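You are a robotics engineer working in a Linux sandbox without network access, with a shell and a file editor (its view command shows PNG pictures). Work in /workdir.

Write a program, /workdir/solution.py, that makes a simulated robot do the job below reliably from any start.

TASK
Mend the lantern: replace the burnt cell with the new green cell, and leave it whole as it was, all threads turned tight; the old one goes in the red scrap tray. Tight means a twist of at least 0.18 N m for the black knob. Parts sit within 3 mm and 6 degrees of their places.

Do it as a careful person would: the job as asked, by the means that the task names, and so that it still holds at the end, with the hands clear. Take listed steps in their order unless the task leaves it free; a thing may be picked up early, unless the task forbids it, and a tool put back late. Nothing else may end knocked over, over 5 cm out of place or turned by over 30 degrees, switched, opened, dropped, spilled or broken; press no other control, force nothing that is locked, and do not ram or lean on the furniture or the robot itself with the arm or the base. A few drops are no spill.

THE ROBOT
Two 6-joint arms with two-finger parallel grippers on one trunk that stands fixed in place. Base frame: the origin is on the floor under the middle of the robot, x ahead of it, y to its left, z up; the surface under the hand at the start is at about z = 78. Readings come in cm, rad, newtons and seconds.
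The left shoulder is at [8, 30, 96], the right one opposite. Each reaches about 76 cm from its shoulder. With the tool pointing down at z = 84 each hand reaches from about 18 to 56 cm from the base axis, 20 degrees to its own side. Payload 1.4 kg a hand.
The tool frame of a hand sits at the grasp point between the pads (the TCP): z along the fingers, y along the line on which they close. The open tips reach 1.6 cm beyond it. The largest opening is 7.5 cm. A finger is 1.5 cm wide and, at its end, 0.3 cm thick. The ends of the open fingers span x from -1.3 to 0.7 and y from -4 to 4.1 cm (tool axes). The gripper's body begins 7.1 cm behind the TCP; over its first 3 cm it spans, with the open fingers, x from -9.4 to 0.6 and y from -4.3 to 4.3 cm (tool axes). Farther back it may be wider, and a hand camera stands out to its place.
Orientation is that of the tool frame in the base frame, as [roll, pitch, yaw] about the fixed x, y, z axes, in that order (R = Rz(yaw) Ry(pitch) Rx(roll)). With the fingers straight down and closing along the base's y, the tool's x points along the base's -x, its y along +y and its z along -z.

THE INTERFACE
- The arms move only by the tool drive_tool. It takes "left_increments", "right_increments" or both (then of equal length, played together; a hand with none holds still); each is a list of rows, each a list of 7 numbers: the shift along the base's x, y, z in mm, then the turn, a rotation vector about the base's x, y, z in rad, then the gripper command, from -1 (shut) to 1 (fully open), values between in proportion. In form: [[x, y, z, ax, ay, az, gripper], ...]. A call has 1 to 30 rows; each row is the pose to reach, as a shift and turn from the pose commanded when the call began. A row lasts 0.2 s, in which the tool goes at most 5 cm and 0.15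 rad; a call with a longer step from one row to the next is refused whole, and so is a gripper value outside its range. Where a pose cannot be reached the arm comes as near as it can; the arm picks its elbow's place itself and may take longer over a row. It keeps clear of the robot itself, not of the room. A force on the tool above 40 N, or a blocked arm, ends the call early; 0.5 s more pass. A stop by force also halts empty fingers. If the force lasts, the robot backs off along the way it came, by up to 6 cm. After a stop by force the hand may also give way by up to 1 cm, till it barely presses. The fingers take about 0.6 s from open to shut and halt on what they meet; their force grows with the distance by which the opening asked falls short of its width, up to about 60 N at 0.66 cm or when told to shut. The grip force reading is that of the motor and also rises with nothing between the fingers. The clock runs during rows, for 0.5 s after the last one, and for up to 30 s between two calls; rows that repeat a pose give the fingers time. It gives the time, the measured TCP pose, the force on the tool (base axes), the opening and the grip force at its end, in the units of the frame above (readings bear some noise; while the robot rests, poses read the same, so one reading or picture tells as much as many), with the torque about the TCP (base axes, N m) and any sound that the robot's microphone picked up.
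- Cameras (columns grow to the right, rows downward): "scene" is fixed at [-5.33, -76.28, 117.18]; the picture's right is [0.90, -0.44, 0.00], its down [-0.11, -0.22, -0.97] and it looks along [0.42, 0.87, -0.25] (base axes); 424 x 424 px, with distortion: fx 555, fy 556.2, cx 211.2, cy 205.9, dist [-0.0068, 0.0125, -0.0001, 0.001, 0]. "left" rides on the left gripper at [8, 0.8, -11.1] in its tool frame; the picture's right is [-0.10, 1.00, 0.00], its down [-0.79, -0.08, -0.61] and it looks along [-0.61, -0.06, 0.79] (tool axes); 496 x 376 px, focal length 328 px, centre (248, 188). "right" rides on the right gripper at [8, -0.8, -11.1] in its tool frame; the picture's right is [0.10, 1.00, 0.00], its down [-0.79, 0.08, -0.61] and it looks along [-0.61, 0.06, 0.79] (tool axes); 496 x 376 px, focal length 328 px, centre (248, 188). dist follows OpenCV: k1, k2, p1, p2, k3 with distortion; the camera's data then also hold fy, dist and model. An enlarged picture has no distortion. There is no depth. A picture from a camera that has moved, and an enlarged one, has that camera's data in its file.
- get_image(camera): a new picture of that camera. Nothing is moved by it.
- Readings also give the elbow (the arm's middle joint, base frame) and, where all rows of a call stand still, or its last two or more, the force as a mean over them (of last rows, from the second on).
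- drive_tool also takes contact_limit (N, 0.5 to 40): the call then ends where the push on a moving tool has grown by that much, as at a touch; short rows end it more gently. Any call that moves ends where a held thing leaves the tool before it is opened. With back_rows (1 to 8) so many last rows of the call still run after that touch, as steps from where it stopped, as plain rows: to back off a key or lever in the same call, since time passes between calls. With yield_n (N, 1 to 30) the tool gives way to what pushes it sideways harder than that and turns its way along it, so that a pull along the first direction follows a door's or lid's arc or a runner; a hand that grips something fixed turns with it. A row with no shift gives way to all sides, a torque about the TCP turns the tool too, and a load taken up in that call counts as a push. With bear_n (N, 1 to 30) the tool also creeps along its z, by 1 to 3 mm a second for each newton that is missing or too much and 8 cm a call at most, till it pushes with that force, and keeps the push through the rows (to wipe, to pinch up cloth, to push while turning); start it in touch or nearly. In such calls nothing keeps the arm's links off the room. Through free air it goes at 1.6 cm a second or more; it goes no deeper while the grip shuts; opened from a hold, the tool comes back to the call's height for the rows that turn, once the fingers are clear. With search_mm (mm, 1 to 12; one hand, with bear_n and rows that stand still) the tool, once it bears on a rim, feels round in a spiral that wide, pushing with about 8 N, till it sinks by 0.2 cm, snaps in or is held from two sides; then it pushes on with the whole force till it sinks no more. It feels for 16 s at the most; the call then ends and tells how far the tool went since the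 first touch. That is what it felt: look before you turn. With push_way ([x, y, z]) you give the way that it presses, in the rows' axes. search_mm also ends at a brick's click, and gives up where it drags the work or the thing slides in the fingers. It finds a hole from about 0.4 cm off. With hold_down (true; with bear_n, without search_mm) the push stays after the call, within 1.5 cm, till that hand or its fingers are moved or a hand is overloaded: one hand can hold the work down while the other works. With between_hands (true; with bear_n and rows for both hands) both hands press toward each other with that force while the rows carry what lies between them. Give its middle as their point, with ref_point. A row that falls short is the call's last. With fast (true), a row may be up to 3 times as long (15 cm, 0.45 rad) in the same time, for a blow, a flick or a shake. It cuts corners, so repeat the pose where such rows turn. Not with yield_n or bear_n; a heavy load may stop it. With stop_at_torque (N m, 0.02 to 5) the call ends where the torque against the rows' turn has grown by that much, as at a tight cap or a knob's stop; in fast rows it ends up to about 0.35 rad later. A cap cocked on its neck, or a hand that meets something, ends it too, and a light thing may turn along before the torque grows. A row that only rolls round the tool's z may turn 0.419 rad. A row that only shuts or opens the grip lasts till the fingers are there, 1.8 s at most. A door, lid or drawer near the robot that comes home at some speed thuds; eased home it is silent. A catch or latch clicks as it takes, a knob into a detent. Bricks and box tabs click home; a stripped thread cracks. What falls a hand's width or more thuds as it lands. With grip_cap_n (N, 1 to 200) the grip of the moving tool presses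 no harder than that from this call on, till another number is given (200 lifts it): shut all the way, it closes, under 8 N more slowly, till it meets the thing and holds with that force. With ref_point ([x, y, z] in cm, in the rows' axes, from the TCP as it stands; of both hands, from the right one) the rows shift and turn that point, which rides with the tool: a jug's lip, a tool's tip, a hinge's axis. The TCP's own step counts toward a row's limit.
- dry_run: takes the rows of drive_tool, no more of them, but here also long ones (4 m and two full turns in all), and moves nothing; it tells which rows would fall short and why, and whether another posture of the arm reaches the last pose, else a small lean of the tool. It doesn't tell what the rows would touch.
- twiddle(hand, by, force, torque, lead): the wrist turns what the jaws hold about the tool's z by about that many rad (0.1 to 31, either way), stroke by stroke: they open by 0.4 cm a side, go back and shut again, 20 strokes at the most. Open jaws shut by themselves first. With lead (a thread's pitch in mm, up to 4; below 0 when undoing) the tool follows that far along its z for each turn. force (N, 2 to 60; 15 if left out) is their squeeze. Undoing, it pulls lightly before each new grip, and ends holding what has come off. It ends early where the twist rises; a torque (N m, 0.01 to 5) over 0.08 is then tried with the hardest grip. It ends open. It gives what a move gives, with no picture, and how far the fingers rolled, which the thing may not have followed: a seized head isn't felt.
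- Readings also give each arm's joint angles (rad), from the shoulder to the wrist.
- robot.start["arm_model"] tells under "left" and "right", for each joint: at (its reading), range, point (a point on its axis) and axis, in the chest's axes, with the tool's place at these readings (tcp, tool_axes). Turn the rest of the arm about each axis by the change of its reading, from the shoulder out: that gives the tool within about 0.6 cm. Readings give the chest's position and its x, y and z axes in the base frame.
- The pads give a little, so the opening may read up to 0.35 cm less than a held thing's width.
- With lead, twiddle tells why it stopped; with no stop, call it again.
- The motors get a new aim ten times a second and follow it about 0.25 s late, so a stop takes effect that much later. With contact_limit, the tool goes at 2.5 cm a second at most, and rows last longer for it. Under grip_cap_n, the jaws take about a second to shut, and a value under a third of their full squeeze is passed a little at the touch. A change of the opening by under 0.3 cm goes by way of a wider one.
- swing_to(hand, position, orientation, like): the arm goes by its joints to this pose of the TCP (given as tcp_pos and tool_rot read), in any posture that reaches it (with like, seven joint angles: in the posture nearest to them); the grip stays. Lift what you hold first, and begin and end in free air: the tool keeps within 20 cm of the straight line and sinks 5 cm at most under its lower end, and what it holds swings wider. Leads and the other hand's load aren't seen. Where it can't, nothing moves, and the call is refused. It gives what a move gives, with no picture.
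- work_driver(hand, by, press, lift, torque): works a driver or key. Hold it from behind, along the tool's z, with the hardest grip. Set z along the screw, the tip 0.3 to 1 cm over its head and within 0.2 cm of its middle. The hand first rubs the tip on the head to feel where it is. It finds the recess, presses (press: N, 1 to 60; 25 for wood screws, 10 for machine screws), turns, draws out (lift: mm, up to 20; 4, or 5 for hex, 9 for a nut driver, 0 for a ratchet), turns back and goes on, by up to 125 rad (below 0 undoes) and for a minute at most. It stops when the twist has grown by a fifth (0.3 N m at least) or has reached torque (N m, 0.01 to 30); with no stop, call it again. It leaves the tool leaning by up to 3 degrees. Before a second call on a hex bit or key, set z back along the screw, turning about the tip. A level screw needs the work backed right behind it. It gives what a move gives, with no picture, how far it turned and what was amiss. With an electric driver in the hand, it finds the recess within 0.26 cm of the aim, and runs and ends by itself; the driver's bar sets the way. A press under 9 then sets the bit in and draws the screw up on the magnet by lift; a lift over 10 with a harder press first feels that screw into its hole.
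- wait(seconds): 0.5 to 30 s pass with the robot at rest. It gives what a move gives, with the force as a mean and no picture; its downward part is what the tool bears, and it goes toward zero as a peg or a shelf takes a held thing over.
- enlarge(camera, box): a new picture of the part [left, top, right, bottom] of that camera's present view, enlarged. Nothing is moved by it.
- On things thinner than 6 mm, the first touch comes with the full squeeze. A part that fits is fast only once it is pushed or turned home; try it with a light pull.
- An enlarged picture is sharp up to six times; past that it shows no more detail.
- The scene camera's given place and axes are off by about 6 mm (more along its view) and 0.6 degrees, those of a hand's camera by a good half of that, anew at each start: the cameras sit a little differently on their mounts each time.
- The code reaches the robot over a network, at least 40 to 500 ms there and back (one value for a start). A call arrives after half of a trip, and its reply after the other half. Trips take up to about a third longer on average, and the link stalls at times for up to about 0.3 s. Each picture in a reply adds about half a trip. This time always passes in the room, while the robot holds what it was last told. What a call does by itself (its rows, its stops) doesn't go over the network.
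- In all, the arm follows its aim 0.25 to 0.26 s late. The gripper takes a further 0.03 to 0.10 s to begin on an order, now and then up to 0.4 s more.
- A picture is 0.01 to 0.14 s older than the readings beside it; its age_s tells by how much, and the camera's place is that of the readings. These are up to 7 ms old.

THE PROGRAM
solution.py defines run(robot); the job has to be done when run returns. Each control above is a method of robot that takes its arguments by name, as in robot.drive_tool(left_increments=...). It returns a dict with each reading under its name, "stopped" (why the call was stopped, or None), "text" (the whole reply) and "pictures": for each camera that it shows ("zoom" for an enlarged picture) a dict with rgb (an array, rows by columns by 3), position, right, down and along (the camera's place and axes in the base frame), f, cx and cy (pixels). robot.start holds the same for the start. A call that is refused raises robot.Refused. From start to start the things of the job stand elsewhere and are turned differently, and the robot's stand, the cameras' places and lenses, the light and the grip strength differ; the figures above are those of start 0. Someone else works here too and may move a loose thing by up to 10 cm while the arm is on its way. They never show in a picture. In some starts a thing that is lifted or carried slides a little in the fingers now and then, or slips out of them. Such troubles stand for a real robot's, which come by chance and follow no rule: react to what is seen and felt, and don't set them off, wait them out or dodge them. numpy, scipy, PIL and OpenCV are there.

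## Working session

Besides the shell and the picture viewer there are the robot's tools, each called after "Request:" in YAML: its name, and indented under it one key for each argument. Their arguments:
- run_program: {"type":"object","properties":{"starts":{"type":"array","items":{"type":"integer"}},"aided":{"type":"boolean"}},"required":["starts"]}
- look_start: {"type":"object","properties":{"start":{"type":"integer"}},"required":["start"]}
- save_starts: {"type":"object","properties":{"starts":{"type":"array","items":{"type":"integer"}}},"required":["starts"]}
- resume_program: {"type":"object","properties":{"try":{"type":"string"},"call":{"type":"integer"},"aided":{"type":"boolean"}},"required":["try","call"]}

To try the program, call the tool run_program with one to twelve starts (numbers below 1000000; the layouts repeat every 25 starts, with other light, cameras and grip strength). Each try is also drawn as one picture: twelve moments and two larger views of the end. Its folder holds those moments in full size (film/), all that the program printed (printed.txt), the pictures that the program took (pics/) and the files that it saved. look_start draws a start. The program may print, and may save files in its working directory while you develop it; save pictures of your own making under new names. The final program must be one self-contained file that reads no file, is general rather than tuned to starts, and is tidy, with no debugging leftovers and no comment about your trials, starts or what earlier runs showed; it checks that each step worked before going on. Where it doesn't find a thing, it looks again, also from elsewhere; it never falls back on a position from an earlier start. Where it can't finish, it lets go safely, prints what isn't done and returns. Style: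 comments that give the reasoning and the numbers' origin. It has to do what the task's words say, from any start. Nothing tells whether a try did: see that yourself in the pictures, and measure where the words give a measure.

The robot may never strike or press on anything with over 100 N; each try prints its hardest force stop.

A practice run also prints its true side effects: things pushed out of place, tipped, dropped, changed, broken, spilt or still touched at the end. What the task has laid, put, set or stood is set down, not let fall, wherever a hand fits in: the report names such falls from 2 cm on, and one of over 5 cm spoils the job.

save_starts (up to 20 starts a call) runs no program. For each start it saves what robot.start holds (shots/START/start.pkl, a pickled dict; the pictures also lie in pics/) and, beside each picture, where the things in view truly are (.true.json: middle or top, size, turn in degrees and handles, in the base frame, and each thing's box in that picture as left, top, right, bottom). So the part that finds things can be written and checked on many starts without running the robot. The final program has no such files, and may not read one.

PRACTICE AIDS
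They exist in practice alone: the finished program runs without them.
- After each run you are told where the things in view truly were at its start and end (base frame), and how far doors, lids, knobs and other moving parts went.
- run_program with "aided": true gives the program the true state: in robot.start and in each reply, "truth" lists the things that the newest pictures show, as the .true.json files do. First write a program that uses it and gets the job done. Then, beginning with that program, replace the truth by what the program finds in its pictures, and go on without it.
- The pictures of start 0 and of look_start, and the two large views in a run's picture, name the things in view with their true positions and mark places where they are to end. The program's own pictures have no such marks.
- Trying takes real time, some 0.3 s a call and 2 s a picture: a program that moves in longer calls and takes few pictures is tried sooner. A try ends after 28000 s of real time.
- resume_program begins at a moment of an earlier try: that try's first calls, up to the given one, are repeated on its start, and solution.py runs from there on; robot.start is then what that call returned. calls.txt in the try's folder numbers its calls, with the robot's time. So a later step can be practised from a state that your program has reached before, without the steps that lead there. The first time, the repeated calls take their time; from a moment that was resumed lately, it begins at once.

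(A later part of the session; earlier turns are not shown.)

```bash
cd /workdir; sed -n 1,480p src/job.py
```

```text
from arm import *

# ------------------------------------------------------------------------------------------------
# The bench: what stands where, how to find it, and how to get about between it all.
# ------------------------------------------------------------------------------------------------

SEEN = 0.55  # share of an outline that has to lie on edges; in the wrong place it is under 0.45
ROOM = 2.0  # cm to keep from things: the arm cuts corners by up to 1.5


class Part(Thing):
    """seat: its foot in the lantern. mouth: the height of its foot at which it can miss its hole.

    grip: height of the fingertips over its foot, where it is so wide; force and lean of that grip.
    """

    def __init__(self, name, cones, seat, mouth, grip, width, force, lean, where="lantern"):
        super().__init__(name, cones)
        self.seat, self.mouth, self.where = seat, mouth, where
        self.grip, self.width, self.force, self.lean = grip, width, force, lean

    @property
    def clear(self):
        """The height of its foot from which on it is free of the lantern."""
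        return self.mouth if self.seat[:2].any() else ROD_TOP

    @property
    def opening(self):
        return min(7.5, self.width + 2.5)


def spots(step):
    """A grid, at the board's height, over all of the bench that the arm could work on."""
    return np.array(list(product(np.arange(20, 64, step), np.arange(-45, 66, step), [BOARD_Z])))


def depths(inside, step):
    """For a region of that grid, how far (cm) each spot is from the region's edge."""
    rows = inside.reshape(round(44 / step), -1).astype(np.uint8)
    return step * cv2.distanceTransform(np.pad(rows, 1), cv2.DIST_L2, 5)[1:-1, 1:-1].ravel()


def upright(pose):
    return Pose(pose.p, turn(pose.yaw))


def ahead(tool):
    """The level way from the camera to the fingers."""
    return unit(np.cross(tool.R[:, 1], UP))


def backed(tool, back, up):
    return tool.shifted(UP * up - ahead(tool) * back)


def apart(a, b):
    """Level distance."""
    return np.linalg.norm((a - b)[..., :2], axis=-1)


class Bench:
    def __init__(self, robot):
        self.hand = Hand(robot, "left", robot.start)
        # The tower is gripped by its sleeve, so that the loose globe rides on it. A lean of 30
        # degrees keeps the gripper's body off the rod's top when the fingertips are 9 cm under it.
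        self.tower = Part("light tower", TOWER, UP * 4.8, ROD_TOP - 2.4, 1.1, 6.0, 20, 30)
        self.hat = Part("hat", HAT, UP * 11.5, ROD_TOP, 1.3, 2.4, 15, 25)
        self.knob = Part("knob", KNOB, UP * 13.8, ROD_TOP, 0.2, 2.8, 25, 25)
        self.burnt = Part("burnt cell", ANY_CELL, None, 5.0, 5.2, 1.8, 20, 30)
        self.new = Part("new cell", GREEN_CELL, None, 5.0, 5.2, 1.8, 20, 30, "lost")
        self.parts = [self.tower, self.hat, self.knob, self.burnt, self.new]
        self.body, self.button = None, None  # the lantern's pose, and its button's heading in that frame
        self.held, self.in_hand, self.lean = None, None, None
        self.undone = 0.0  # degrees by which the knob is unscrewed
        self.tray = None  # places (x, y, distance from its rim)
        self.bare = np.zeros(len(spots(1)), bool)

    # What is known

    def seat(self, part):
        """Where a part's foot is in the lantern's frame. The knob rises on its thread."""
        return part.seat + UP * PITCH * np.clip(self.undone, 0, THREAD) / 360 * (part is self.knob)

    def lantern(self, without=None):
        """The body with what is on its rod. The knob only hides things, since its height varies."""
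        cones = BODY + ROD
        for part in (self.tower, self.hat, self.knob):
            if part.where == "lantern" and part is not without:
                cones = cones + lifted(looking(KNOB, None) if part is self.knob else part.cones, self.seat(part)[2])
        return Thing("lantern", cones, self.body)

    def pose(self, part):
        if part is self.held:
            return self.hand.tool() @ self.in_hand
        return self.body @ Pose(self.seat(part)) if part.where == "lantern" else part.pose

    def loose(self, without=None):
        """The parts that are out of the lantern, with their poses."""
        return [part.placed(self.pose(part)) for part in self.parts
                if part is not without and part.where in ("board", "tray", "hand")]

    def cells(self, without=None):
        """The cells in the wells, once these have been found."""
        if self.burnt.seat is None or self.tower.where == "lantern":
            return []
        return [Thing("good cell", ANY_CELL, self.body @ Pose(self.burnt.seat * [-1, -1, 1]))] + [
            cell.placed(self.pose(cell)) for cell in (self.burnt, self.new) if cell.where == "lantern" and cell is not without]

    def around(self, part):
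        """Everything but this part."""
        return ([self.lantern(part)] if self.body else []) + self.loose(part) + self.cells(part)

    # Getting about

    def gaps(self, tool, things, gap=None):
        """How far the hand and its load are from each thing, and from low clutter (4 cm) on the board."""
        balls = self.hand.balls(gap or self.hand.gap)
        if self.held:
            r, top = self.held.radius, self.held.height
            rim = [self.in_hand(turn(a) @ [r, 0, z]) for a in range(0, 360, 45) for z in (0, top / 2, top)]
            balls = np.vstack([balls, np.c_[rim, np.zeros(len(rim))]])
        centres, radii = tool(balls[:, :3]), balls[:, 3]
        return np.array([np.min(thing.distance(centres) - radii) for thing in things]
                        + [np.min(centres[:, 2] - radii) - BOARD_Z - 4])

    def raised(self, tool, height, drawn_in):
        """The pose with the fingertips at least that high, and drawn in till it is within reach."""
        tool = tool.shifted(UP * max(0, BOARD_Z + height - tool(TIP)[2]))
        inward = unit((self.hand.shoulder - tool.p) * [1, 1, 0])
        for by in range(drawn_in, 25, 2):
            if self.hand.reaches(tool.shifted(inward * by)):
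                return tool.shifted(inward * by)
        return tool

    def plan(self, goal):
        """The lowest of some ways that keeps clear, and by how much; near its ends it only has to gain room."""
        here, things = self.hand.tool(), self.around(self.held)
        ends = [(end.p, self.gaps(end, things)) for end in (here, goal)]
        best = [goal], -np.inf
        for drawn_in, height in [(0, 0), *product((0, 8, 16), (9, 13, 17, 21, 24))]:
            way = [self.raised(end, height, drawn_in) for end in (here, goal) if height] + [goal]
            tools = line([here, *way], 1.5)
            spare = min(np.min(self.gaps(tool, things) - np.min(
                [np.minimum(gaps + 0.3 * np.linalg.norm(tool.p - p), ROOM) for p, gaps in ends], 0)) for tool in tools)
            if spare > best[1] and self.hand.reaches(*tools[2::3], spare=-1):
                best = way, spare
            if best[1] > -0.3:
                break
        return best

    def travel(self, goal):
        way, spare = self.plan(goal)
        if spare < -ROOM - 1:
            raise Trouble("there is no clear way for the hand")
        self.hand.go(*way, step=2.5 if self.held else 3.5)

    def viewpoint(self, point, yaw, lean, distance):
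        """Tool pose from which the camera sees a point: between the fingers, or below a held part."""
        eye = self.hand.eye
        return self.hand.aimed(point, yaw, lean, eye(distance * unit(np.array([0, -0.35 if self.held else 0, 1]))))

    def face(self, thing, yaws, leans=(15, 25, 5, 35)):
        """Takes the camera to where it has an open view of a thing. Tells whether there is such a place."""
        others = [other for other in self.around(self.held) if np.linalg.norm(other.pose.p - thing.pose.p) > 2.5]
        marks = thing.pose(np.outer([0.1, 0.5, 0.9], UP * thing.height))
        for distance, yaw, lean in product((28, 35, 43), yaws, [self.lean] if self.held else leans):
            tool = self.viewpoint(marks[1], yaw, lean, distance)
            if (self.gaps(tool, [thing, *others]).min() > ROOM and self.hand.reaches(tool)
                    and not any(other.hides(tool(self.hand.eye.p), marks).any() for other in others)):
                self.travel(tool)
                return True
        return False

    def lookouts(self, first=-22):
        """Pictures of the whole bench, beginning at that heading from the shoulder, then past the lantern's sides."""
        hand = self.hand
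        for radius, lean in ((22, 12), (32, 20)):
            for bearing in sorted((15, -22, -58), key=lambda b: abs(b - first)):
                self.travel(hand.aimed(at(hand.shoulder + turn(bearing) @ [radius, 0, 0], BOARD_Z + 23), 0, lean))
                yield hand.look()
            for yaw in (45, -45) if self.body else ():
                if self.face(self.lantern(), (yaw, 0.6 * yaw), (25, 35)):
                    yield hand.look()

    # Finding

    def find(self, thing, doubt, first=-22):
        """Searches the bench for an upright thing; the camera's place is in doubt by so many cm.

        The leaflet has pictures of the parts, so a find counts only if it holds from another side.
        """
        margin = max(0.35, thing.radius / 6)

        def others():
            return [other for other in self.around(None) if other.name != thing.name]

        def fit(view, pose, shift):
            pose, share = view.fit(thing.placed(pose), others(), (shift, shift, doubt / 2, 2 * doubt, 2 * doubt))
            shown = len(view.outline(thing.placed(pose), others())[0]) / len(thing.placed(pose).outline(view.pose.p)[0])
            green = np.median(view.value("green", pose(np.outer(np.linspace(0.1, 0.9, 9), UP * thing.height)))) > 0.15
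            if any(other.distance(pose.p[None]) < 0.5 for other in others()) or (green and thing.cones[0].look != "green"):
                return 0, pose
            return share * min(1, shown / 0.6), pose  # one straight edge isn't a thing

        for view in self.lookouts(first):
            feet = spots(1.4 * margin)
            for other in others():
                feet = feet[other.distance(feet) > thing.radius]
            fits = [fit(view, Pose(foot), 0.8) for foot in view.search(thing, feet, margin)]
            for share, pose in sorted(fits, key=lambda found: -found[0])[:2]:
                if share > 0.65 and self.face(thing.placed(pose), (25, -25, 45, -45, 0)):
                    share, pose = fit(self.hand.look(), pose, doubt)
                    if share > 0.7:
                        return pose
        raise Trouble(f"the {thing.name} cannot be found")

    def find_part(self, part):
        first = heading(part.pose.p - self.hand.shoulder) if part.pose else -22
        part.where = "lost"
        part.pose, part.where = self.find(part, 1.0, first), "board"

    def see_lantern(self, doubt, learn=False, view=None, without=None):
        """Updates the lantern's pose, which is in doubt by so many cm. Returns the picture."""
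        view, lantern = view or self.hand.look(), self.lantern(without)
        middle = 9.0 if self.tower.where == "lantern" else 5.0
        tilt = 1 + 2 * doubt if learn else 0.5
        expected = Pose(at(self.body(UP * middle), BOARD_Z), turn(self.body.yaw))
        pose, share = view.fit(lantern.placed(expected), self.loose() + self.cells(),
                               (doubt, doubt, max(0.3, doubt / 2), tilt, tilt))
        if share < SEEN:
            raise Trouble("the lantern isn't where it was")
        self.body = self.hand.learn_upright(view, pose, middle) if learn else pose
        return view

    def see_part(self, part, doubt):
        if part.where == "lantern":
            return self.see_lantern(doubt)
        view = self.hand.look()
        pose, share = view.fit(part.placed(upright(part.pose)), self.around(part),
                               (doubt, doubt, max(0.3, doubt / 2), 0.7, 0.7))
        if share < SEEN:
            part.where = "lost"
            raise Trouble(f"the {part.name} isn't where it was")
        part.pose = pose
        return view

    def see_held(self):
        """Measures how the part sits in the fingers. It is midway between them, but may slide and swing."""
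        hand, part = self.hand, self.held
        if abs(hand.gap - part.width) > 0.6:
            raise Trouble(f"the {part.name} has left the fingers")
        tool, pose = hand.tool(), self.pose(part)
        view = hand.look(pose(UP * part.height / 2), max(part.radius, part.height / 2) + 1.5)
        # One picture tells distance poorly, so the wide fit counts only where it is clearly better.
        near, wide = (view.fit(part.placed(pose), [], spread, tool.R[:, 1])
                      for spread in ((0.2, 0.07, 0.2, 1.5, 1.5), (0.7, 0.07, 0.7, 8, 1.5)))
        found, share = wide if wide[1] > near[1] + 0.12 else near
        if share > SEEN:
            self.in_hand = tool.inv() @ found

    def seat_miss(self, part, view):
        """By how much (cm) a part on the lantern stands higher than its seat; None if it isn't there."""
        thing = Thing(part.name, ANY_CELL if part is self.new else part.cones, self.pose(part))  # green on green
        pose, share = view.fit(thing, self.around(part), (0.07, 0.07, 0.4, 1, 1))
        return self.body.inv()(pose.p)[2] - part.seat[2] if share > 0.45 else None

    def see_button(self, view):
        """Tells how the lantern is turned from its button, if that shows: a black spot in the green wall."""
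        angles = heading(self.body.inv()(view.pose.p)) + np.arange(-56, 57, 1.0)

        def green(aside, up):
            points = self.body([turn(a + aside) @ BUTTON + UP * up for a in angles])
            return np.where(view.shows(view.project(points)), view.value("green", points), np.nan)

        # It is 20 degrees wide and 1.1 cm high, and is set against the wall on all its sides.
        score = np.nan_to_num(np.min([green(*step) for step in ((-15, 0), (15, 0), (0, -0.85), (0, 0.9))], 0)
                              - np.mean([green(aside, 0) for aside in (-5, 0, 5)], 0))
        if score.max() < 0.12:
            return False
        found = np.mean(angles[score > 0.7 * score.max()])
        self.button = found if self.button is None else self.button
        self.turn_frame(found - self.button)
        return True

    def turn_frame(self, degrees):
        self.body = self.body @ Pose(R=turn(degrees))

    def review_lantern(self, yaws=(0, 25, -25)):
        """Steps back for a full view of the lantern. Tells whether its button showed."""
        self.face(self.lantern(), yaws)
        self.hand.doubt_spot(1.0)
        return self.see_button(self.see_lantern(1.0, learn=True))

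    def see_wells(self):
        """Finds the line of the two cells, and which of them is burnt: the one whose top isn't green."""
        self.review_lantern()
        view = self.see_lantern(0.2, view=self.hand.look(self.body(UP * 5), 4.5))
        lantern = self.lantern()

        def pair(degrees):
            return [Thing("cell", ANY_CELL, self.body @ Pose(turn(degrees + k) @ WELL)) for k in (0, 180)]

        def score(degrees):
            a, b = pair(degrees)
            points, normals, looks = map(np.concatenate, zip(view.outline(a, [lantern, b], True),
                                                             view.outline(b, [lantern, a], True)))
            return view.match(points[None], normals[None], looks, 0.12)[0]

        best = max(range(0, 180, 4), key=score)
        rim = [turn(a) @ [0.72, 0, 6.4] for a in range(0, 360, 20)]
        green = [np.median(view.value("green", cell.pose(rim))) for cell in pair(best)]
        if score(best) < 0.55 or abs(green[0] - green[1]) < 0.08:
            raise Trouble("the burnt cell cannot be told from the good one")
        return best + 180 * int(np.argmin(green))

    def see_tray(self, view):
        """Notes the tray's inside, if it shows: the places that look red both at its foot and at its rim."""
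        places = spots(0.5)
        halfway = places + UP * TRAY_RIM / 2
        depth = depths(view.shows(view.project(halfway)) & (view.value("red", halfway) > 0.4), 0.5)
        if depth.max() < 2:
            return False
        # The fingers may cut it in pieces, so its shape is the hull of all the red within its own length.
        middle = places[np.argmax(depth)]
        pixels = np.argwhere((view.maps["red"] > 0.4) & (view.covered == 0))[:, ::-1]
        rays = view.ray(pixels.astype(float))
        hits = view.pose.p + rays * ((BOARD_Z + TRAY_RIM / 2 - view.pose.p[2]) / rays[:, 2:])
        shape = np.zeros_like(view.covered)
        cv2.fillConvexPoly(shape, cv2.convexHull(pixels[apart(hits, middle) < 15].astype(np.int32)), 1)
        shape[[0, -1]] = shape[:, [0, -1]] = 0
        inside = np.all([view.sample(shape, view.project(places + UP * z)[None])[0] > 0 for z in (0, TRAY_RIM)], 0)
        depth = depths(inside, 0.5)
        if not 4 < depth.max() < 8:  # the whole tray gives 6
            return False
        self.tray = np.c_[places[:, :2], depth][depth > 0]
        return True

    def tray_holds_cell(self, view):
        """Whether the tray's floor shows red, but for a dark patch of a third of a cell's size (4 cm2) or more."""
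        floor = np.array([at(place, BOARD_Z + TRAY_FLOOR) for place in self.tray if place[2] > 1])
        floor = floor[view.shows(view.project(floor))]
        if not len(floor):
            return False
        red, dark = view.value("red", floor) > 0.3, view.value("dark", floor)
        return red.mean() > 0.4 and np.sum(~red & (dark > np.median(dark[red]) + 0.1)) >= 16

    def find_tray(self):
        if not any(self.see_tray(view) for view in self.lookouts(-58)):
            raise Trouble("the scrap tray cannot be found")

    def see_board(self, view):
        """Notes where the board is bare: as grey as most of it, and not much darker."""
        places = spots(1)
        shown = view.shows(view.project(places))
        near = shown & (np.abs(places - self.body.p)[:, :2] < [9, 30]).all(1)
        if near.sum() > 150:
            green, red, dark = (values - np.median(values[near]) for values in
                                (view.value(look, places) for look in ("green", "red", "dark")))
            self.bare |= shown & (np.abs(green) < 0.06) & (np.abs(red) < 0.08) & (dark < 0.22)

    def ground_is(self, view, foot, radius, red):
        """Whether the ground round a place is all the tray's red, or all the board's grey, as far as it shows."""
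        points = foot + [turn(a) @ [r, 0, 0] for a in range(0, 360, 15) for r in np.arange(0.5, radius, 0.5)]
        shown = view.shows(view.project(points))
        for thing in self.around(None):
            shown &= ~thing.swollen(0.3).hides(view.pose.p, points)
        if shown.sum() < 10:
            return True
        greens, reds, darks = (view.value(look, points[shown]) for look in ("green", "red", "dark"))
        return np.mean((greens > 0.15) | ((reds > 0.25) != red) | (darks > np.median(darks) + 0.45)) < 0.15


# ------------------------------------------------------------------------------------------------
# Handling: taking, setting down, threading on, and turning the knob.
# ------------------------------------------------------------------------------------------------

STAND_OFF = np.array([5.0, 4.0])  # back and up from a grip: the fingers are clear and the camera sees it all
YAWS = (0, 15, -15, 30, -30, 45, -45, 60, -60, 80, -80)
LEANS = (30, 36, 42, 48, 54)  # the more the tool leans, the farther it reaches: from 60 to 70 cm


class Handling(Bench):
    def __init__(self, robot):
        super().__init__(robot)
        self.span = 0  # degrees that the hand can swing round the lantern, to either side

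    def pinch(self, point, yaw, lean):
        """Tool pose for a grip with the fingertips level with a point on a round thing's axis."""
        return backed(self.hand.aimed(point, yaw, lean), 0.35, 0)  # the middle of the pads lies ahead of the tips

    def carrying(self, foot, yaw):
        """Tool pose with the held part upright and its foot there."""
        tool = self.hand.aimed(foot, yaw, self.lean, self.in_hand.p)
        return tool.turned(rot(swing((tool @ self.in_hand).axis, UP)), foot)

    def room(self, part, foot, yaw, lean):
        """How much room the open hand has at a part that stands there; below 0 if it is out of reach."""
        grip = self.pinch(foot + UP * part.grip, yaw, lean)
        tools = [backed(grip, *STAND_OFF * share) for share in (0, 0.5, 1)]
        things = self.loose(part) if apart(foot, self.body.p) < 3 else self.around(part)
        room = min(self.gaps(tool, things, part.opening)[:-1].min(initial=ROOM) for tool in tools)
        return room if self.hand.reaches(*tools, backed(grip, 0, 1.5)) else -1.0

    def way_in(self, part, foot, leans, yaws=YAWS):
        """The first of these leans and yaws at which the hand gets at a part."""
        for need in (1.5, 0.4):
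            for lean, yaw in product(leans, yaws):
                if self.room(part, foot, yaw, lean) > need:
                    return yaw, lean
        raise Trouble(f"the hand cannot get at the {part.name}")

    def facing_well(self):
        """The yaw at which the rod is straight behind the burnt cell's well, between the fingers."""
        well = self.body(self.burnt.seat)
        return wrap(heading(self.body(UP * WELL[2]) - well) - heading(well - self.hand.shoulder))

    def hold(self, part, pose):
        """Notes a part as held: the closing fingers have centred it and stood it square to them."""
        tool = self.hand.tool()
        pose = tool.inv() @ upright(pose)
        self.in_hand = Pose(pose.p * [1, 0, 1], rot(swing(pose.axis, unit(pose.axis * [1, 0, 1]))) @ pose.R)
        self.held, self.lean, part.where = part, angle(tool.axis, -UP), "hand"

    def take(self, part, yaw, lean):
        """Grips a part, looking again on the way in, and lifts it clear."""
        hand = self.hand

        def grip(share):
            return backed(self.pinch(self.pose(part)(UP * part.grip), yaw, lean), *STAND_OFF * share)

        hand.open(part.opening)
        self.travel(grip(1))
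        self.see_part(part, 1.0)
        hand.go(grip(0.7), grip(0.25), step=1.5)
        self.see_part(part, 0.3)
        hand.settle(grip(0))
        hand.shut(part.force)
        if abs(hand.gap - part.width) > 0.5:
            raise Trouble(f"the fingers missed the {part.name}")
        self.hold(part, self.pose(part))
        self.lift()

    def foot_height(self):
        return self.body.inv()(self.pose(self.held).p)[2]

    def lift(self):
        """Lifts the held part off the board, or straight out of the lantern, and backs away."""
        hand, tool = self.hand, self.hand.tool()
        if apart(self.pose(self.held).p, self.body.p) > 3:
            up = max(0.0, 4 - self.foot_height())
            hand.go(backed(tool, 0, 0.3 * up), backed(tool, 3, up), step=1.0)
        else:
            up = max(0.8, self.held.clear + 1.3 - self.foot_height())
            hand.go(backed(tool, 0, 0.8), step=0.4, rest=0)
            hand.go(backed(tool, 0, up), step=1.0)
            hand.go(backed(tool, 4, up), step=1.5)
        self.see_held()

    def lower(self, goal, slack=0.6):
        """Goes down to a pose and on, till the arm stays 3 mm above its aim: then the load is borne."""
        hand = self.hand
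        for depth in (slack, slack + 0.5, slack + 1.0):
            hand.go(goal.shifted(-UP * depth), step=0.4, press=0.5)
            above = hand.tool().p[2] - goal.p[2]
            if above > 1.2:
                raise Trouble("something is in the way of the load")
            if above > 0.3 - depth:
                return
        raise Trouble("nothing bears the load where it should")

    def let_go(self, where):
        """Opens the fingers without a jerk and backs them out."""
        hand, part = self.hand, self.held
        hand.relax()
        part.pose = self.pose(part)
        hand.open(part.opening)
        part.where, self.held = where, None
        hand.go(backed(hand.tool(), *STAND_OFF), step=1.5)

    def set_down(self, foot, where):
```

```bash
cd /workdir; sed -n 481,974p src/job.py
```

```text
        """Stands the held part on the board or in the tray."""
        hand, part = self.hand, self.held
        self.travel(backed(self.carrying(foot, 0), 2, 4.5))
        self.see_held()
        if not self.ground_is(hand.look(), foot, part.radius + 1.2, where == "tray"):
            self.bare &= apart(spots(1), foot) > 1.5
            raise Trouble(f"the place for the {part.name} isn't free")
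        goal = self.carrying(foot, 0)
        hand.go(backed(goal, 0, 1.5), step=1.5)
        self.lower(goal)
        self.let_go(where)

    def free_spot(self, part, lean, things, margin):
        """A bare spot near the lantern and at mid reach (40 cm), out of the hand's way to the lantern."""
        feet, shoulder = spots(1), self.hand.shoulder
        aside = np.abs((feet - self.body.p) @ unit(np.cross(UP, self.body.p - shoulder)))
        good = ((depths(self.bare, 1) > part.radius + 1 + margin) & (aside > part.radius + 3 + 2 * margin)
                & (feet[:, 0] < self.body.p[0] + 7 - 2 * margin))  # the leaflet stands 14 cm behind the lantern
        for thing in things:
            good &= thing.distance(feet) > part.radius + 1.5 + margin * (3 if thing.height > 5 else 2)
        cost = apart(feet, self.body.p) + 0.5 * np.abs(apart(feet, shoulder) - 40)
        return next((foot for foot in feet[good][np.argsort(cost[good])][:60]
                     if self.room(part, foot, 0, lean) > margin), None)

    def park(self):
        """Stands the held part on the board, and leaves the best spots to the larger parts still to come."""
        part = self.held
        coming = [other for other in (self.tower, self.hat) if other.where == "lantern"]
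        for margin, planned in ((1.5, coming), (0.7, coming), (0.7, []), (0.1, [])):
            things = self.around(part)
            for other in [*planned, part]:
                foot = self.free_spot(other, self.lean if other is part else other.lean, things, margin)
                if foot is None:
                    break
                things.append(other.placed(Pose(foot)))
            else:
                self.set_down(foot, "board")
                return self.see_part(part, 0.5)
        for view, _ in zip(self.lookouts(15), range(5)):
            self.see_board(view)
        raise Trouble(f"there is no room to put the {part.name} down")

    def fetch(self, part, lean):
        """Takes a part from the board. One that needs more lean than is wanted is brought nearer first."""
        for _ in range(2):
            if part.where == "lost":
                self.find_part(part)
            if part.where == "board":
                self.take(part, *self.way_in(part, part.pose.p, [lean] + [more for more in LEANS if more > lean]))
            if self.lean < lean + 4:
                return
            self.park()
        raise Trouble(f"the {part.name} cannot be taken as it is needed")

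    def line_up(self, part, yaw, nudge):
        """Brings the held part's foot over its hole. Returns the tool's pose for any height of that foot."""
        hand, hover = self.hand, part.clear + 0.8

        def over(height):
            point = self.body(at(part.seat, part.mouth))
            return backed(self.carrying(point + UP * (height - part.mouth), yaw), -nudge, 0)

        # From 6 cm back the body shows under the part, and its size tells its distance.
        self.travel(backed(over(hover), 6, 0.5))
        self.see_held()
        self.see_lantern(1.0)
        hand.go(backed(over(hover), 3, 0.3), step=1.5)
        self.see_lantern(0.25)
        hand.go(over(hover), step=1.0)
        self.see_lantern(0.1)
        hand.settle(over(hover), 0.08, 3)
        return over

    def insert(self, part, yaw):
        """Lowers the held part into its seat and lets go.

        Distance is what one camera tells worst, so a miss is tried again farther and nearer, in steps
        as wide as the hole's chamfer.
        """
        hand = self.hand
        for nudge in (0, 0.2, -0.2, 0.4, -0.4):
            over = self.line_up(part, yaw, nudge)
            hand.go(over(part.mouth + 0.4), step=0.7, rest=1)
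            hand.go(over(part.mouth - 1.3), step=0.3, press=0.5)
            self.see_lantern(0.3)
            if self.foot_height() < part.mouth - 0.75:
                hand.go(over(part.seat[2] + 0.8), step=0.7, press=0.5)
                self.lower(over(part.seat[2]))
                return self.let_go("lantern")
            self.lift()
        raise Trouble(f"the {part.name} doesn't go in")

    # Turning about the lantern's axis

    def plan_strokes(self):
        """The lean at which the hand swings farthest round the knob; a small one is preferred."""
        hand, top = self.hand, self.body(UP * 15.5)
        self.span = 0
        for lean in (15, 20, 25, 30, 35, 40):
            span = 100
            for side in (-1, 1):
                q = hand.posture
                for yaw in range(0, 105, 5):
                    q, spare = hand.motors(self.pinch(top, side * yaw, lean), q)
                    if spare < 0.1:
                        span = min(span, yaw - 5)
                        break
            if span > self.span + 5:
                self.span, self.knob.lean = span, lean
        if self.span < 20:
            raise Trouble("the lantern is out of reach")

    def on_axis(self, height, yaw):
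        return self.pinch(self.body(UP * height), yaw, self.knob.lean)

    def knob_level(self):
        return self.seat(self.knob)[2] + self.knob.grip

    def yaw(self):
        return wrap(heading(ahead(self.hand.tool())) - heading(self.body.p - self.hand.shoulder))

    def swing(self, height, yaw, step, **options):
        """Swings the hand round the lantern's axis, at so many degrees a row. Returns how far it went."""
        start = self.yaw()
        n = int(abs(yaw - start) / step) + 1
        shares = np.r_[np.arange(n) / n, 1 - 0.3 / n, 1] if n > 1 else [1]
        self.hand.follow([self.on_axis(height, start + (yaw - start) * s) for s in shares], **options)
        return self.yaw() - start

    def straddle(self, height):
        """Brings the open fingers to either side of the lantern's axis."""
        hand = self.hand
        hand.open(5.5)
        self.travel(backed(self.on_axis(height, 0), *STAND_OFF))
        hand.doubt_spot(1.0)
        self.see_lantern(1.0, learn=True)
        hand.go(self.on_axis(height, 0), step=1.5)

    def regrip(self, height, yaw, width, force):
        """With the open fingers on the axis: swings to a yaw, looks, and grips."""
        hand = self.hand
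        self.swing(height, yaw, 12, fast=True)
        hand.doubt_spot(0.3)
        self.see_lantern(0.6, learn=True)
        hand.settle(self.on_axis(height, yaw))
        hand.shut(force)
        if hand.gap < width - 1.5:  # they are on the bare rod
            self.knob.where = "lost"
        if abs(hand.gap - width) > 0.5:
            raise Trouble("the fingers missed their hold on the lantern")

    def release(self):
        self.hand.relax()
        self.hand.open(5.5)

    def leave(self, height):
        """Lets go of the lantern's axis and backs out."""
        self.release()
        self.swing(height, 0, 12, fast=True)
        self.hand.go(backed(self.hand.tool(), *STAND_OFF))

    def shift_lantern(self, degrees, place):
        """Lifts the lantern by its knob or its rod, turns it, and stands it at a place."""
        hand = self.hand
        height, width = (self.knob_level(), self.knob.width) if self.knob.where == "lantern" else (11.3, 0.5)
        degrees = np.clip(degrees, -2 * self.span, 2 * self.span)
        self.straddle(height)
        self.regrip(height, -degrees / 2, width, 40)
        start, n = self.body, int(abs(degrees) / 6 + apart(place, self.body.p)) + 4
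        hand.go(self.on_axis(height + 1.1, -degrees / 2), step=0.5)
        path = []
        for share in np.arange(1, n + 1) / n:
            self.body = start.shifted(at(place - start.p, 0) * share)
            path.append(self.on_axis(height + 1.1, degrees * (share - 0.5)))
        self.turn_frame(degrees + heading(place - hand.shoulder) - heading(start.p - hand.shoulder))
        hand.follow(path)
        self.lower(self.on_axis(height, degrees / 2), 0.5)
        self.leave(height)

    def knob_comes_off(self):
        """With the knob gripped: lifts it by 1 cm, and sees whether the lantern stays behind."""
        hand = self.hand
        in_hand = hand.tool().inv() @ self.pose(self.knob)
        hand.go(self.on_axis(self.knob_level() + 1.0, self.yaw()), step=0.4)
        view, knob = hand.look(), hand.tool() @ in_hand
        # One fit starts from the lantern on the board, one from the lantern hanging on the knob.
        pose, _ = max((view.fit(self.lantern(self.knob).placed(self.body.raised(h)), [self.knob.placed(knob)],
                                (0.3, 0.3, 0.4, 1.5, 1.5)) for h in (0, 0.9)), key=lambda fit: fit[1])
        if pose.inv()(knob.p)[2] > ROD_TOP + 0.05:
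            self.hold(self.knob, knob)
        return self.held is self.knob


# ------------------------------------------------------------------------------------------------
# The job. Each step starts from whatever state the parts are in, so it can be done again.
# ------------------------------------------------------------------------------------------------

# Grip and downward press (N) while turning the knob. Only its friction on the board holds the body:
# about 0.02 N m for each N, so the press is what lets the knob be loosened and tightened.
EASY, HARD = (40, 18), (60, 27)
# Readings of the twist (N m). The joints' friction gives up to 0.15 on a free thread, so TIGHT is a
# true 0.27 or more: half as much again as is asked for.
SNUG, TIGHT = 0.26, 0.42


class Job(Handling):
    def __init__(self, robot):
        super().__init__(robot)
        self.robot, self.home, self.mount_known = robot, None, False

    def get_ready(self):
        """Takes the idle right hand away from the tray, and lifts the left one over the lantern's height."""
        right = Hand(self.robot, "right", self.robot.start)
        right.go(right.aimed(right.tool().p + [-3, 0, 8], 0, 12), right.aimed(right.tool().p + [-14, -7, 12], 0, 15))
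        hand = self.hand
        self.mount_known = hand.learn_mount(hand.look())
        hand.go(hand.aimed(hand.tool().p + [-4, 0, 10], 0, 15))

    def survey(self):
        """Finds the lantern, learns the arm's errors from five views of it, and notes where the board is bare."""
        hand = self.hand
        self.body = self.find(self.lantern(), 2.5)
        hand.errors[SPOT] = self.body.p[:2]
        hand.doubt_spot(10)
        for yaw, lean, distance in ((0, 20, 32), (-45, 25, 28), (0, 3, 28), (45, 25, 28), (0, 30, 26)):
            tool = self.viewpoint(self.body(UP * 8.5), yaw, lean, distance)
            if hand.reaches(tool):
                self.travel(tool)
                self.mount_known = self.mount_known or hand.learn_mount(hand.look())
                self.see_button(self.see_lantern(2.0, learn=True))
        self.home = self.home or self.body
        self.plan_strokes()
        for view, _ in zip(self.lookouts(15), range(2)):
            self.see_board(view)

    def locate_cell(self):
        if self.new.where == "lost":
            self.find_part(self.new)

    def unscrew(self):
        hand, knob = self.hand, self.knob
        self.straddle(self.knob_level())
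        force, press = HARD
        for _ in range(THREAD // self.span):  # strokes for twice the thread's length
            self.regrip(self.knob_level(), -self.span, knob.width, force)
            hand.follow([self.on_axis(self.knob_level(), -self.span)], press)
            turned = self.swing(self.knob_level(), self.span, 7, press=press, rest=1)
            # While the twist stays high it is the body that turns, not the knob.
            stuck = hand.twist < -SNUG - 0.05
            force, press = HARD if stuck else EASY
            self.undone += turned * (not stuck)
            hand.follow([self.on_axis(self.knob_level(), self.span)], rest=0)
            if self.undone > THREAD + 30:  # the body creeps along by a degree or two a stroke
                if self.knob_comes_off():
                    self.swing(self.knob_level() + 2, self.span, 6, rest=0)
                    self.swing(self.knob_level() + 2, 0, 8)
                    return self.lift()
                hand.go(self.on_axis(self.knob_level(), self.span), step=0.4)
            hand.open(5.5)
        raise Trouble("the knob doesn't come off")

    def take_off(self, part):
        if part is self.knob:
            self.unscrew()
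        elif part.seat[:2].any():
            self.take(part, self.facing_well(), part.lean)
        else:
            self.take(part, *self.way_in(part, self.pose(part).p, (part.lean, part.lean + 6)))

    def strip(self, part):
        if part.where == "lantern":
            self.take_off(part)
        if part is self.held:
            self.park()
        if part.where == "lost":
            self.find_part(part)

    def turn_to_burnt_cell(self):
        """Turns the body till the burnt cell is on the hand's side of the rod: only there can it be gripped."""
        for _ in range(4):
            well = self.see_wells()
            if self.burnt.seat is None:
                self.burnt.seat = self.new.seat = turn(well) @ WELL
            self.turn_frame(well - heading(self.burnt.seat))
            if abs(self.facing_well()) < 20:
                return
            self.shift_lantern(-self.facing_well(), self.home.p)
        raise Trouble("the lantern doesn't turn")

    def tray_place(self, lean):
        """The place deepest inside the tray at which the burnt cell can be stood with that lean."""
        for x, y, depth in self.tray[np.argsort(-self.tray[:, 2])][::3]:
            foot = np.array([x, y, BOARD_Z + TRAY_FLOOR])
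            grip = self.pinch(foot + UP * self.burnt.grip, 0, lean)
            if depth >= 3 and self.hand.reaches(backed(grip, 0, 1.5), backed(grip, 2, 4.5)):
                return foot
        return None

    def scrap(self):
        cell = self.burnt
        if cell.where == "tray":
            return
        if cell is not self.held:
            if cell.where == "lantern":
                self.turn_to_burnt_cell()
            self.find_tray()
            cell.lean = next((lean for lean in LEANS if self.tray_place(lean - 2) is not None), LEANS[-1])
            if cell.where == "lantern":
                self.take_off(cell)
            else:
                self.fetch(cell, cell.lean)
        x, y, _ = self.tray[np.argmax(self.tray[:, 2])]
        tray = Thing("tray", [Cone(0, TRAY_RIM, 6, 6, None)], Pose([x, y, BOARD_Z]))
        if not (self.face(tray, (0, 20, -20)) and self.see_tray(self.hand.look())):
            self.find_tray()
        foot = self.tray_place(self.lean)
        if foot is None:
            self.park()
            raise Trouble("the tray is out of reach")
        self.set_down(foot, "tray")
        if not self.tray_holds_cell(self.hand.look()):
            cell.where = "lost"
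            raise Trouble("the burnt cell isn't in the tray")

    def check_seat(self, part):
        """Looks, if need be from two places, whether a part is down on its seat, and takes it out if it isn't."""
        # The fit is good to 1 mm, but reads the knob 1.5 mm high where it meets the hat.
        limit = 0.35 if part is self.knob else 0.22
        for again in (False, True):
            if again:
                self.review_lantern()
            miss = self.seat_miss(part, self.see_lantern(0.6, without=part))
            if miss is not None and miss < limit:
                return
        if miss is None:
            part.where = "lost"
        else:
            self.take_off(part)
        raise Trouble(f"the {part.name} doesn't sit in its place")

    def load(self):
        cell = self.new
        if cell.where != "lantern":
            self.fetch(cell, cell.lean)
            self.insert(cell, self.facing_well())
        self.check_seat(cell)

    def restore(self):
        """Stands the lantern where and as it stood."""
        for _ in range(4):
            seen = self.review_lantern()
            off = wrap(self.home.yaw - self.body.yaw)
            if abs(off) < 10 and not seen and self.button is not None:  # it should have shown
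                seen = any(self.review_lantern((yaw, 0.6 * yaw)) for yaw in (50, -50))
                off = wrap(self.home.yaw - self.body.yaw) if seen else 180
            if abs(off) < 10 and apart(self.home.p, self.body.p) < 2:
                return
            self.shift_lantern(off, self.home.p)
        raise Trouble("the lantern doesn't stand as it stood")

    def mount(self, part):
        if part.where != "lantern":
            self.fetch(part, part.lean)
            foot = self.body(part.seat)
            # It is round, but goes back turned as it was where that is little trouble.
            as_it_was = np.clip(wrap(self.body.yaw - (self.carrying(foot, 0) @ self.in_hand).yaw), -20, 20)
            self.insert(part, self.way_in(part, foot, [self.lean], (as_it_was, *YAWS))[0])
        self.check_seat(part)

    def start_knob(self):
        """Sets the knob on the rod, where it sinks by 4 mm, and turns it on till the thread holds it."""
        hand, knob = self.hand, self.knob
        self.fetch(knob, knob.lean)
        self.undone = THREAD
        for nudge in (0, 0.2, -0.2, 0.35, -0.35):
            over = self.line_up(knob, 0, nudge)
            hand.go(over(knob.mouth - 1.0), step=0.3, press=0.5)
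            self.see_lantern(0.2, view=hand.look(self.body(UP * 13), 4.5))
            if self.foot_height() < ROD_TOP - 0.2:
                hand.follow([self.on_axis(self.knob_level(), 0)], 12)
                knob.where, self.held = "lantern", None
                self.undone += self.swing(self.knob_level(), -self.span, 6, press=12)
                return self.release()
            self.lift()
        raise Trouble("the knob doesn't go on the rod")

    def screw(self):
        hand, knob = self.hand, self.knob
        if knob.where == "lantern":
            self.straddle(self.knob_level())
        else:
            self.start_knob()
        snug = False
        while self.undone > -THREAD:
            force, press = HARD if snug or self.undone < 2 * self.span + 30 else EASY
            self.regrip(self.knob_level(), self.span, knob.width, force)
            hand.follow([self.on_axis(self.knob_level(), self.span)], press)
            while self.yaw() > 6 - self.span:
                # From the seat on, the twist grows by 0.1 N m in 8 degrees: that is the step near it.
                step = 8 if snug else max(8, abs(self.undone + 30) - 50)
                goal = max(self.yaw() - step - 2 * snug, -self.span)  # the wrist gives by 2 degrees
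                self.undone += min(-2, self.swing(self.knob_level(), goal, 7, press=press, rest=1))
                snug = hand.twist > SNUG or (snug and hand.twist > SNUG - 0.1)
                if hand.twist > TIGHT:
                    self.leave(self.knob_level())
                    self.undone = 0.0
                    return self.check_seat(knob)
                if self.undone < -THREAD:
                    break
            self.release()
        self.undone = THREAD
        raise Trouble("the knob doesn't get tight")

    def withdraw(self):
        hand = self.hand
        hand.open(7.5)
        self.travel(hand.aimed(at(hand.shoulder + [22, 0, 0], BOARD_Z + 22), 0, 15))

    def recover(self):
        """After trouble: keeps what is still held, lets go of anything else, and looks where the lantern is."""
        hand = self.hand
        hand.relax()
        if self.held and abs(hand.gap - self.held.width) > 0.6:
            self.held.pose, self.held.where, self.held = self.pose(self.held), "lost", None
        if self.held:
            self.lift()
        else:
            hand.open(7.5)
            hand.go(self.raised(backed(hand.tool(), *STAND_OFF), 0, 0), step=1.5)
        if hand.astray:
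            hand.go(self.raised(backed(hand.tool(), 3, 3), 12, 0))
            hand.find_command()
        if self.home:
            try:
                self.review_lantern()
            except Trouble:
                # Someone has moved it. It is left where they put it.
                before = self.body
                self.body = Pose(self.find(self.lantern(), 1.0).p, before.R)
                hand.doubt_spot(10)
                self.review_lantern()
                if apart(before.p, self.body.p) > 3:
                    self.home = Pose(self.body.p, self.home.R)
                self.plan_strokes()

    def steps(self):
        return [("get the arms ready", self.get_ready),
                ("find the lantern", self.survey),
                ("find the new cell", self.locate_cell),
                ("take off the knob", lambda: self.strip(self.knob)),
                ("take off the hat", lambda: self.strip(self.hat)),
                ("take off the light tower", lambda: self.strip(self.tower)),
                ("put the burnt cell in the tray", self.scrap),
                ("put in the new cell", self.load),
                ("turn the lantern back", self.restore),
                ("put on the light tower", lambda: self.mount(self.tower)),
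                ("put on the hat", lambda: self.mount(self.hat)),
                ("screw the knob tight", self.screw),
                ("stand the lantern as it stood", self.restore),
                ("take the hand away", self.withdraw)]

    def attempt(self, step):
        """Does a step, and after trouble gets back to a known state and does it again."""
        for tries in range(5):
            try:
                if tries:
                    self.recover()
                return step()
            except (Trouble, self.robot.Refused) as trouble:
                last = trouble
        raise Trouble(last)

    def give_up(self):
        """Stands what is held on the board, and takes the hand away."""
        self.recover()
        if self.held:
            self.park()
        self.withdraw()


def run(robot):
    job = Job(robot)
    steps = job.steps()
    for done, (name, step) in enumerate(steps):
        try:
            job.attempt(step)
        except Trouble as trouble:
            print(f"Gave up: {trouble}. Not done: {', '.join(name for name, _ in steps[done:])}.")
            try:
                job.attempt(job.give_up)
            except Trouble as trouble:
                print(f"The hand could not be got clear: {trouble}.")
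            return
    print("The lantern is mended.")
```

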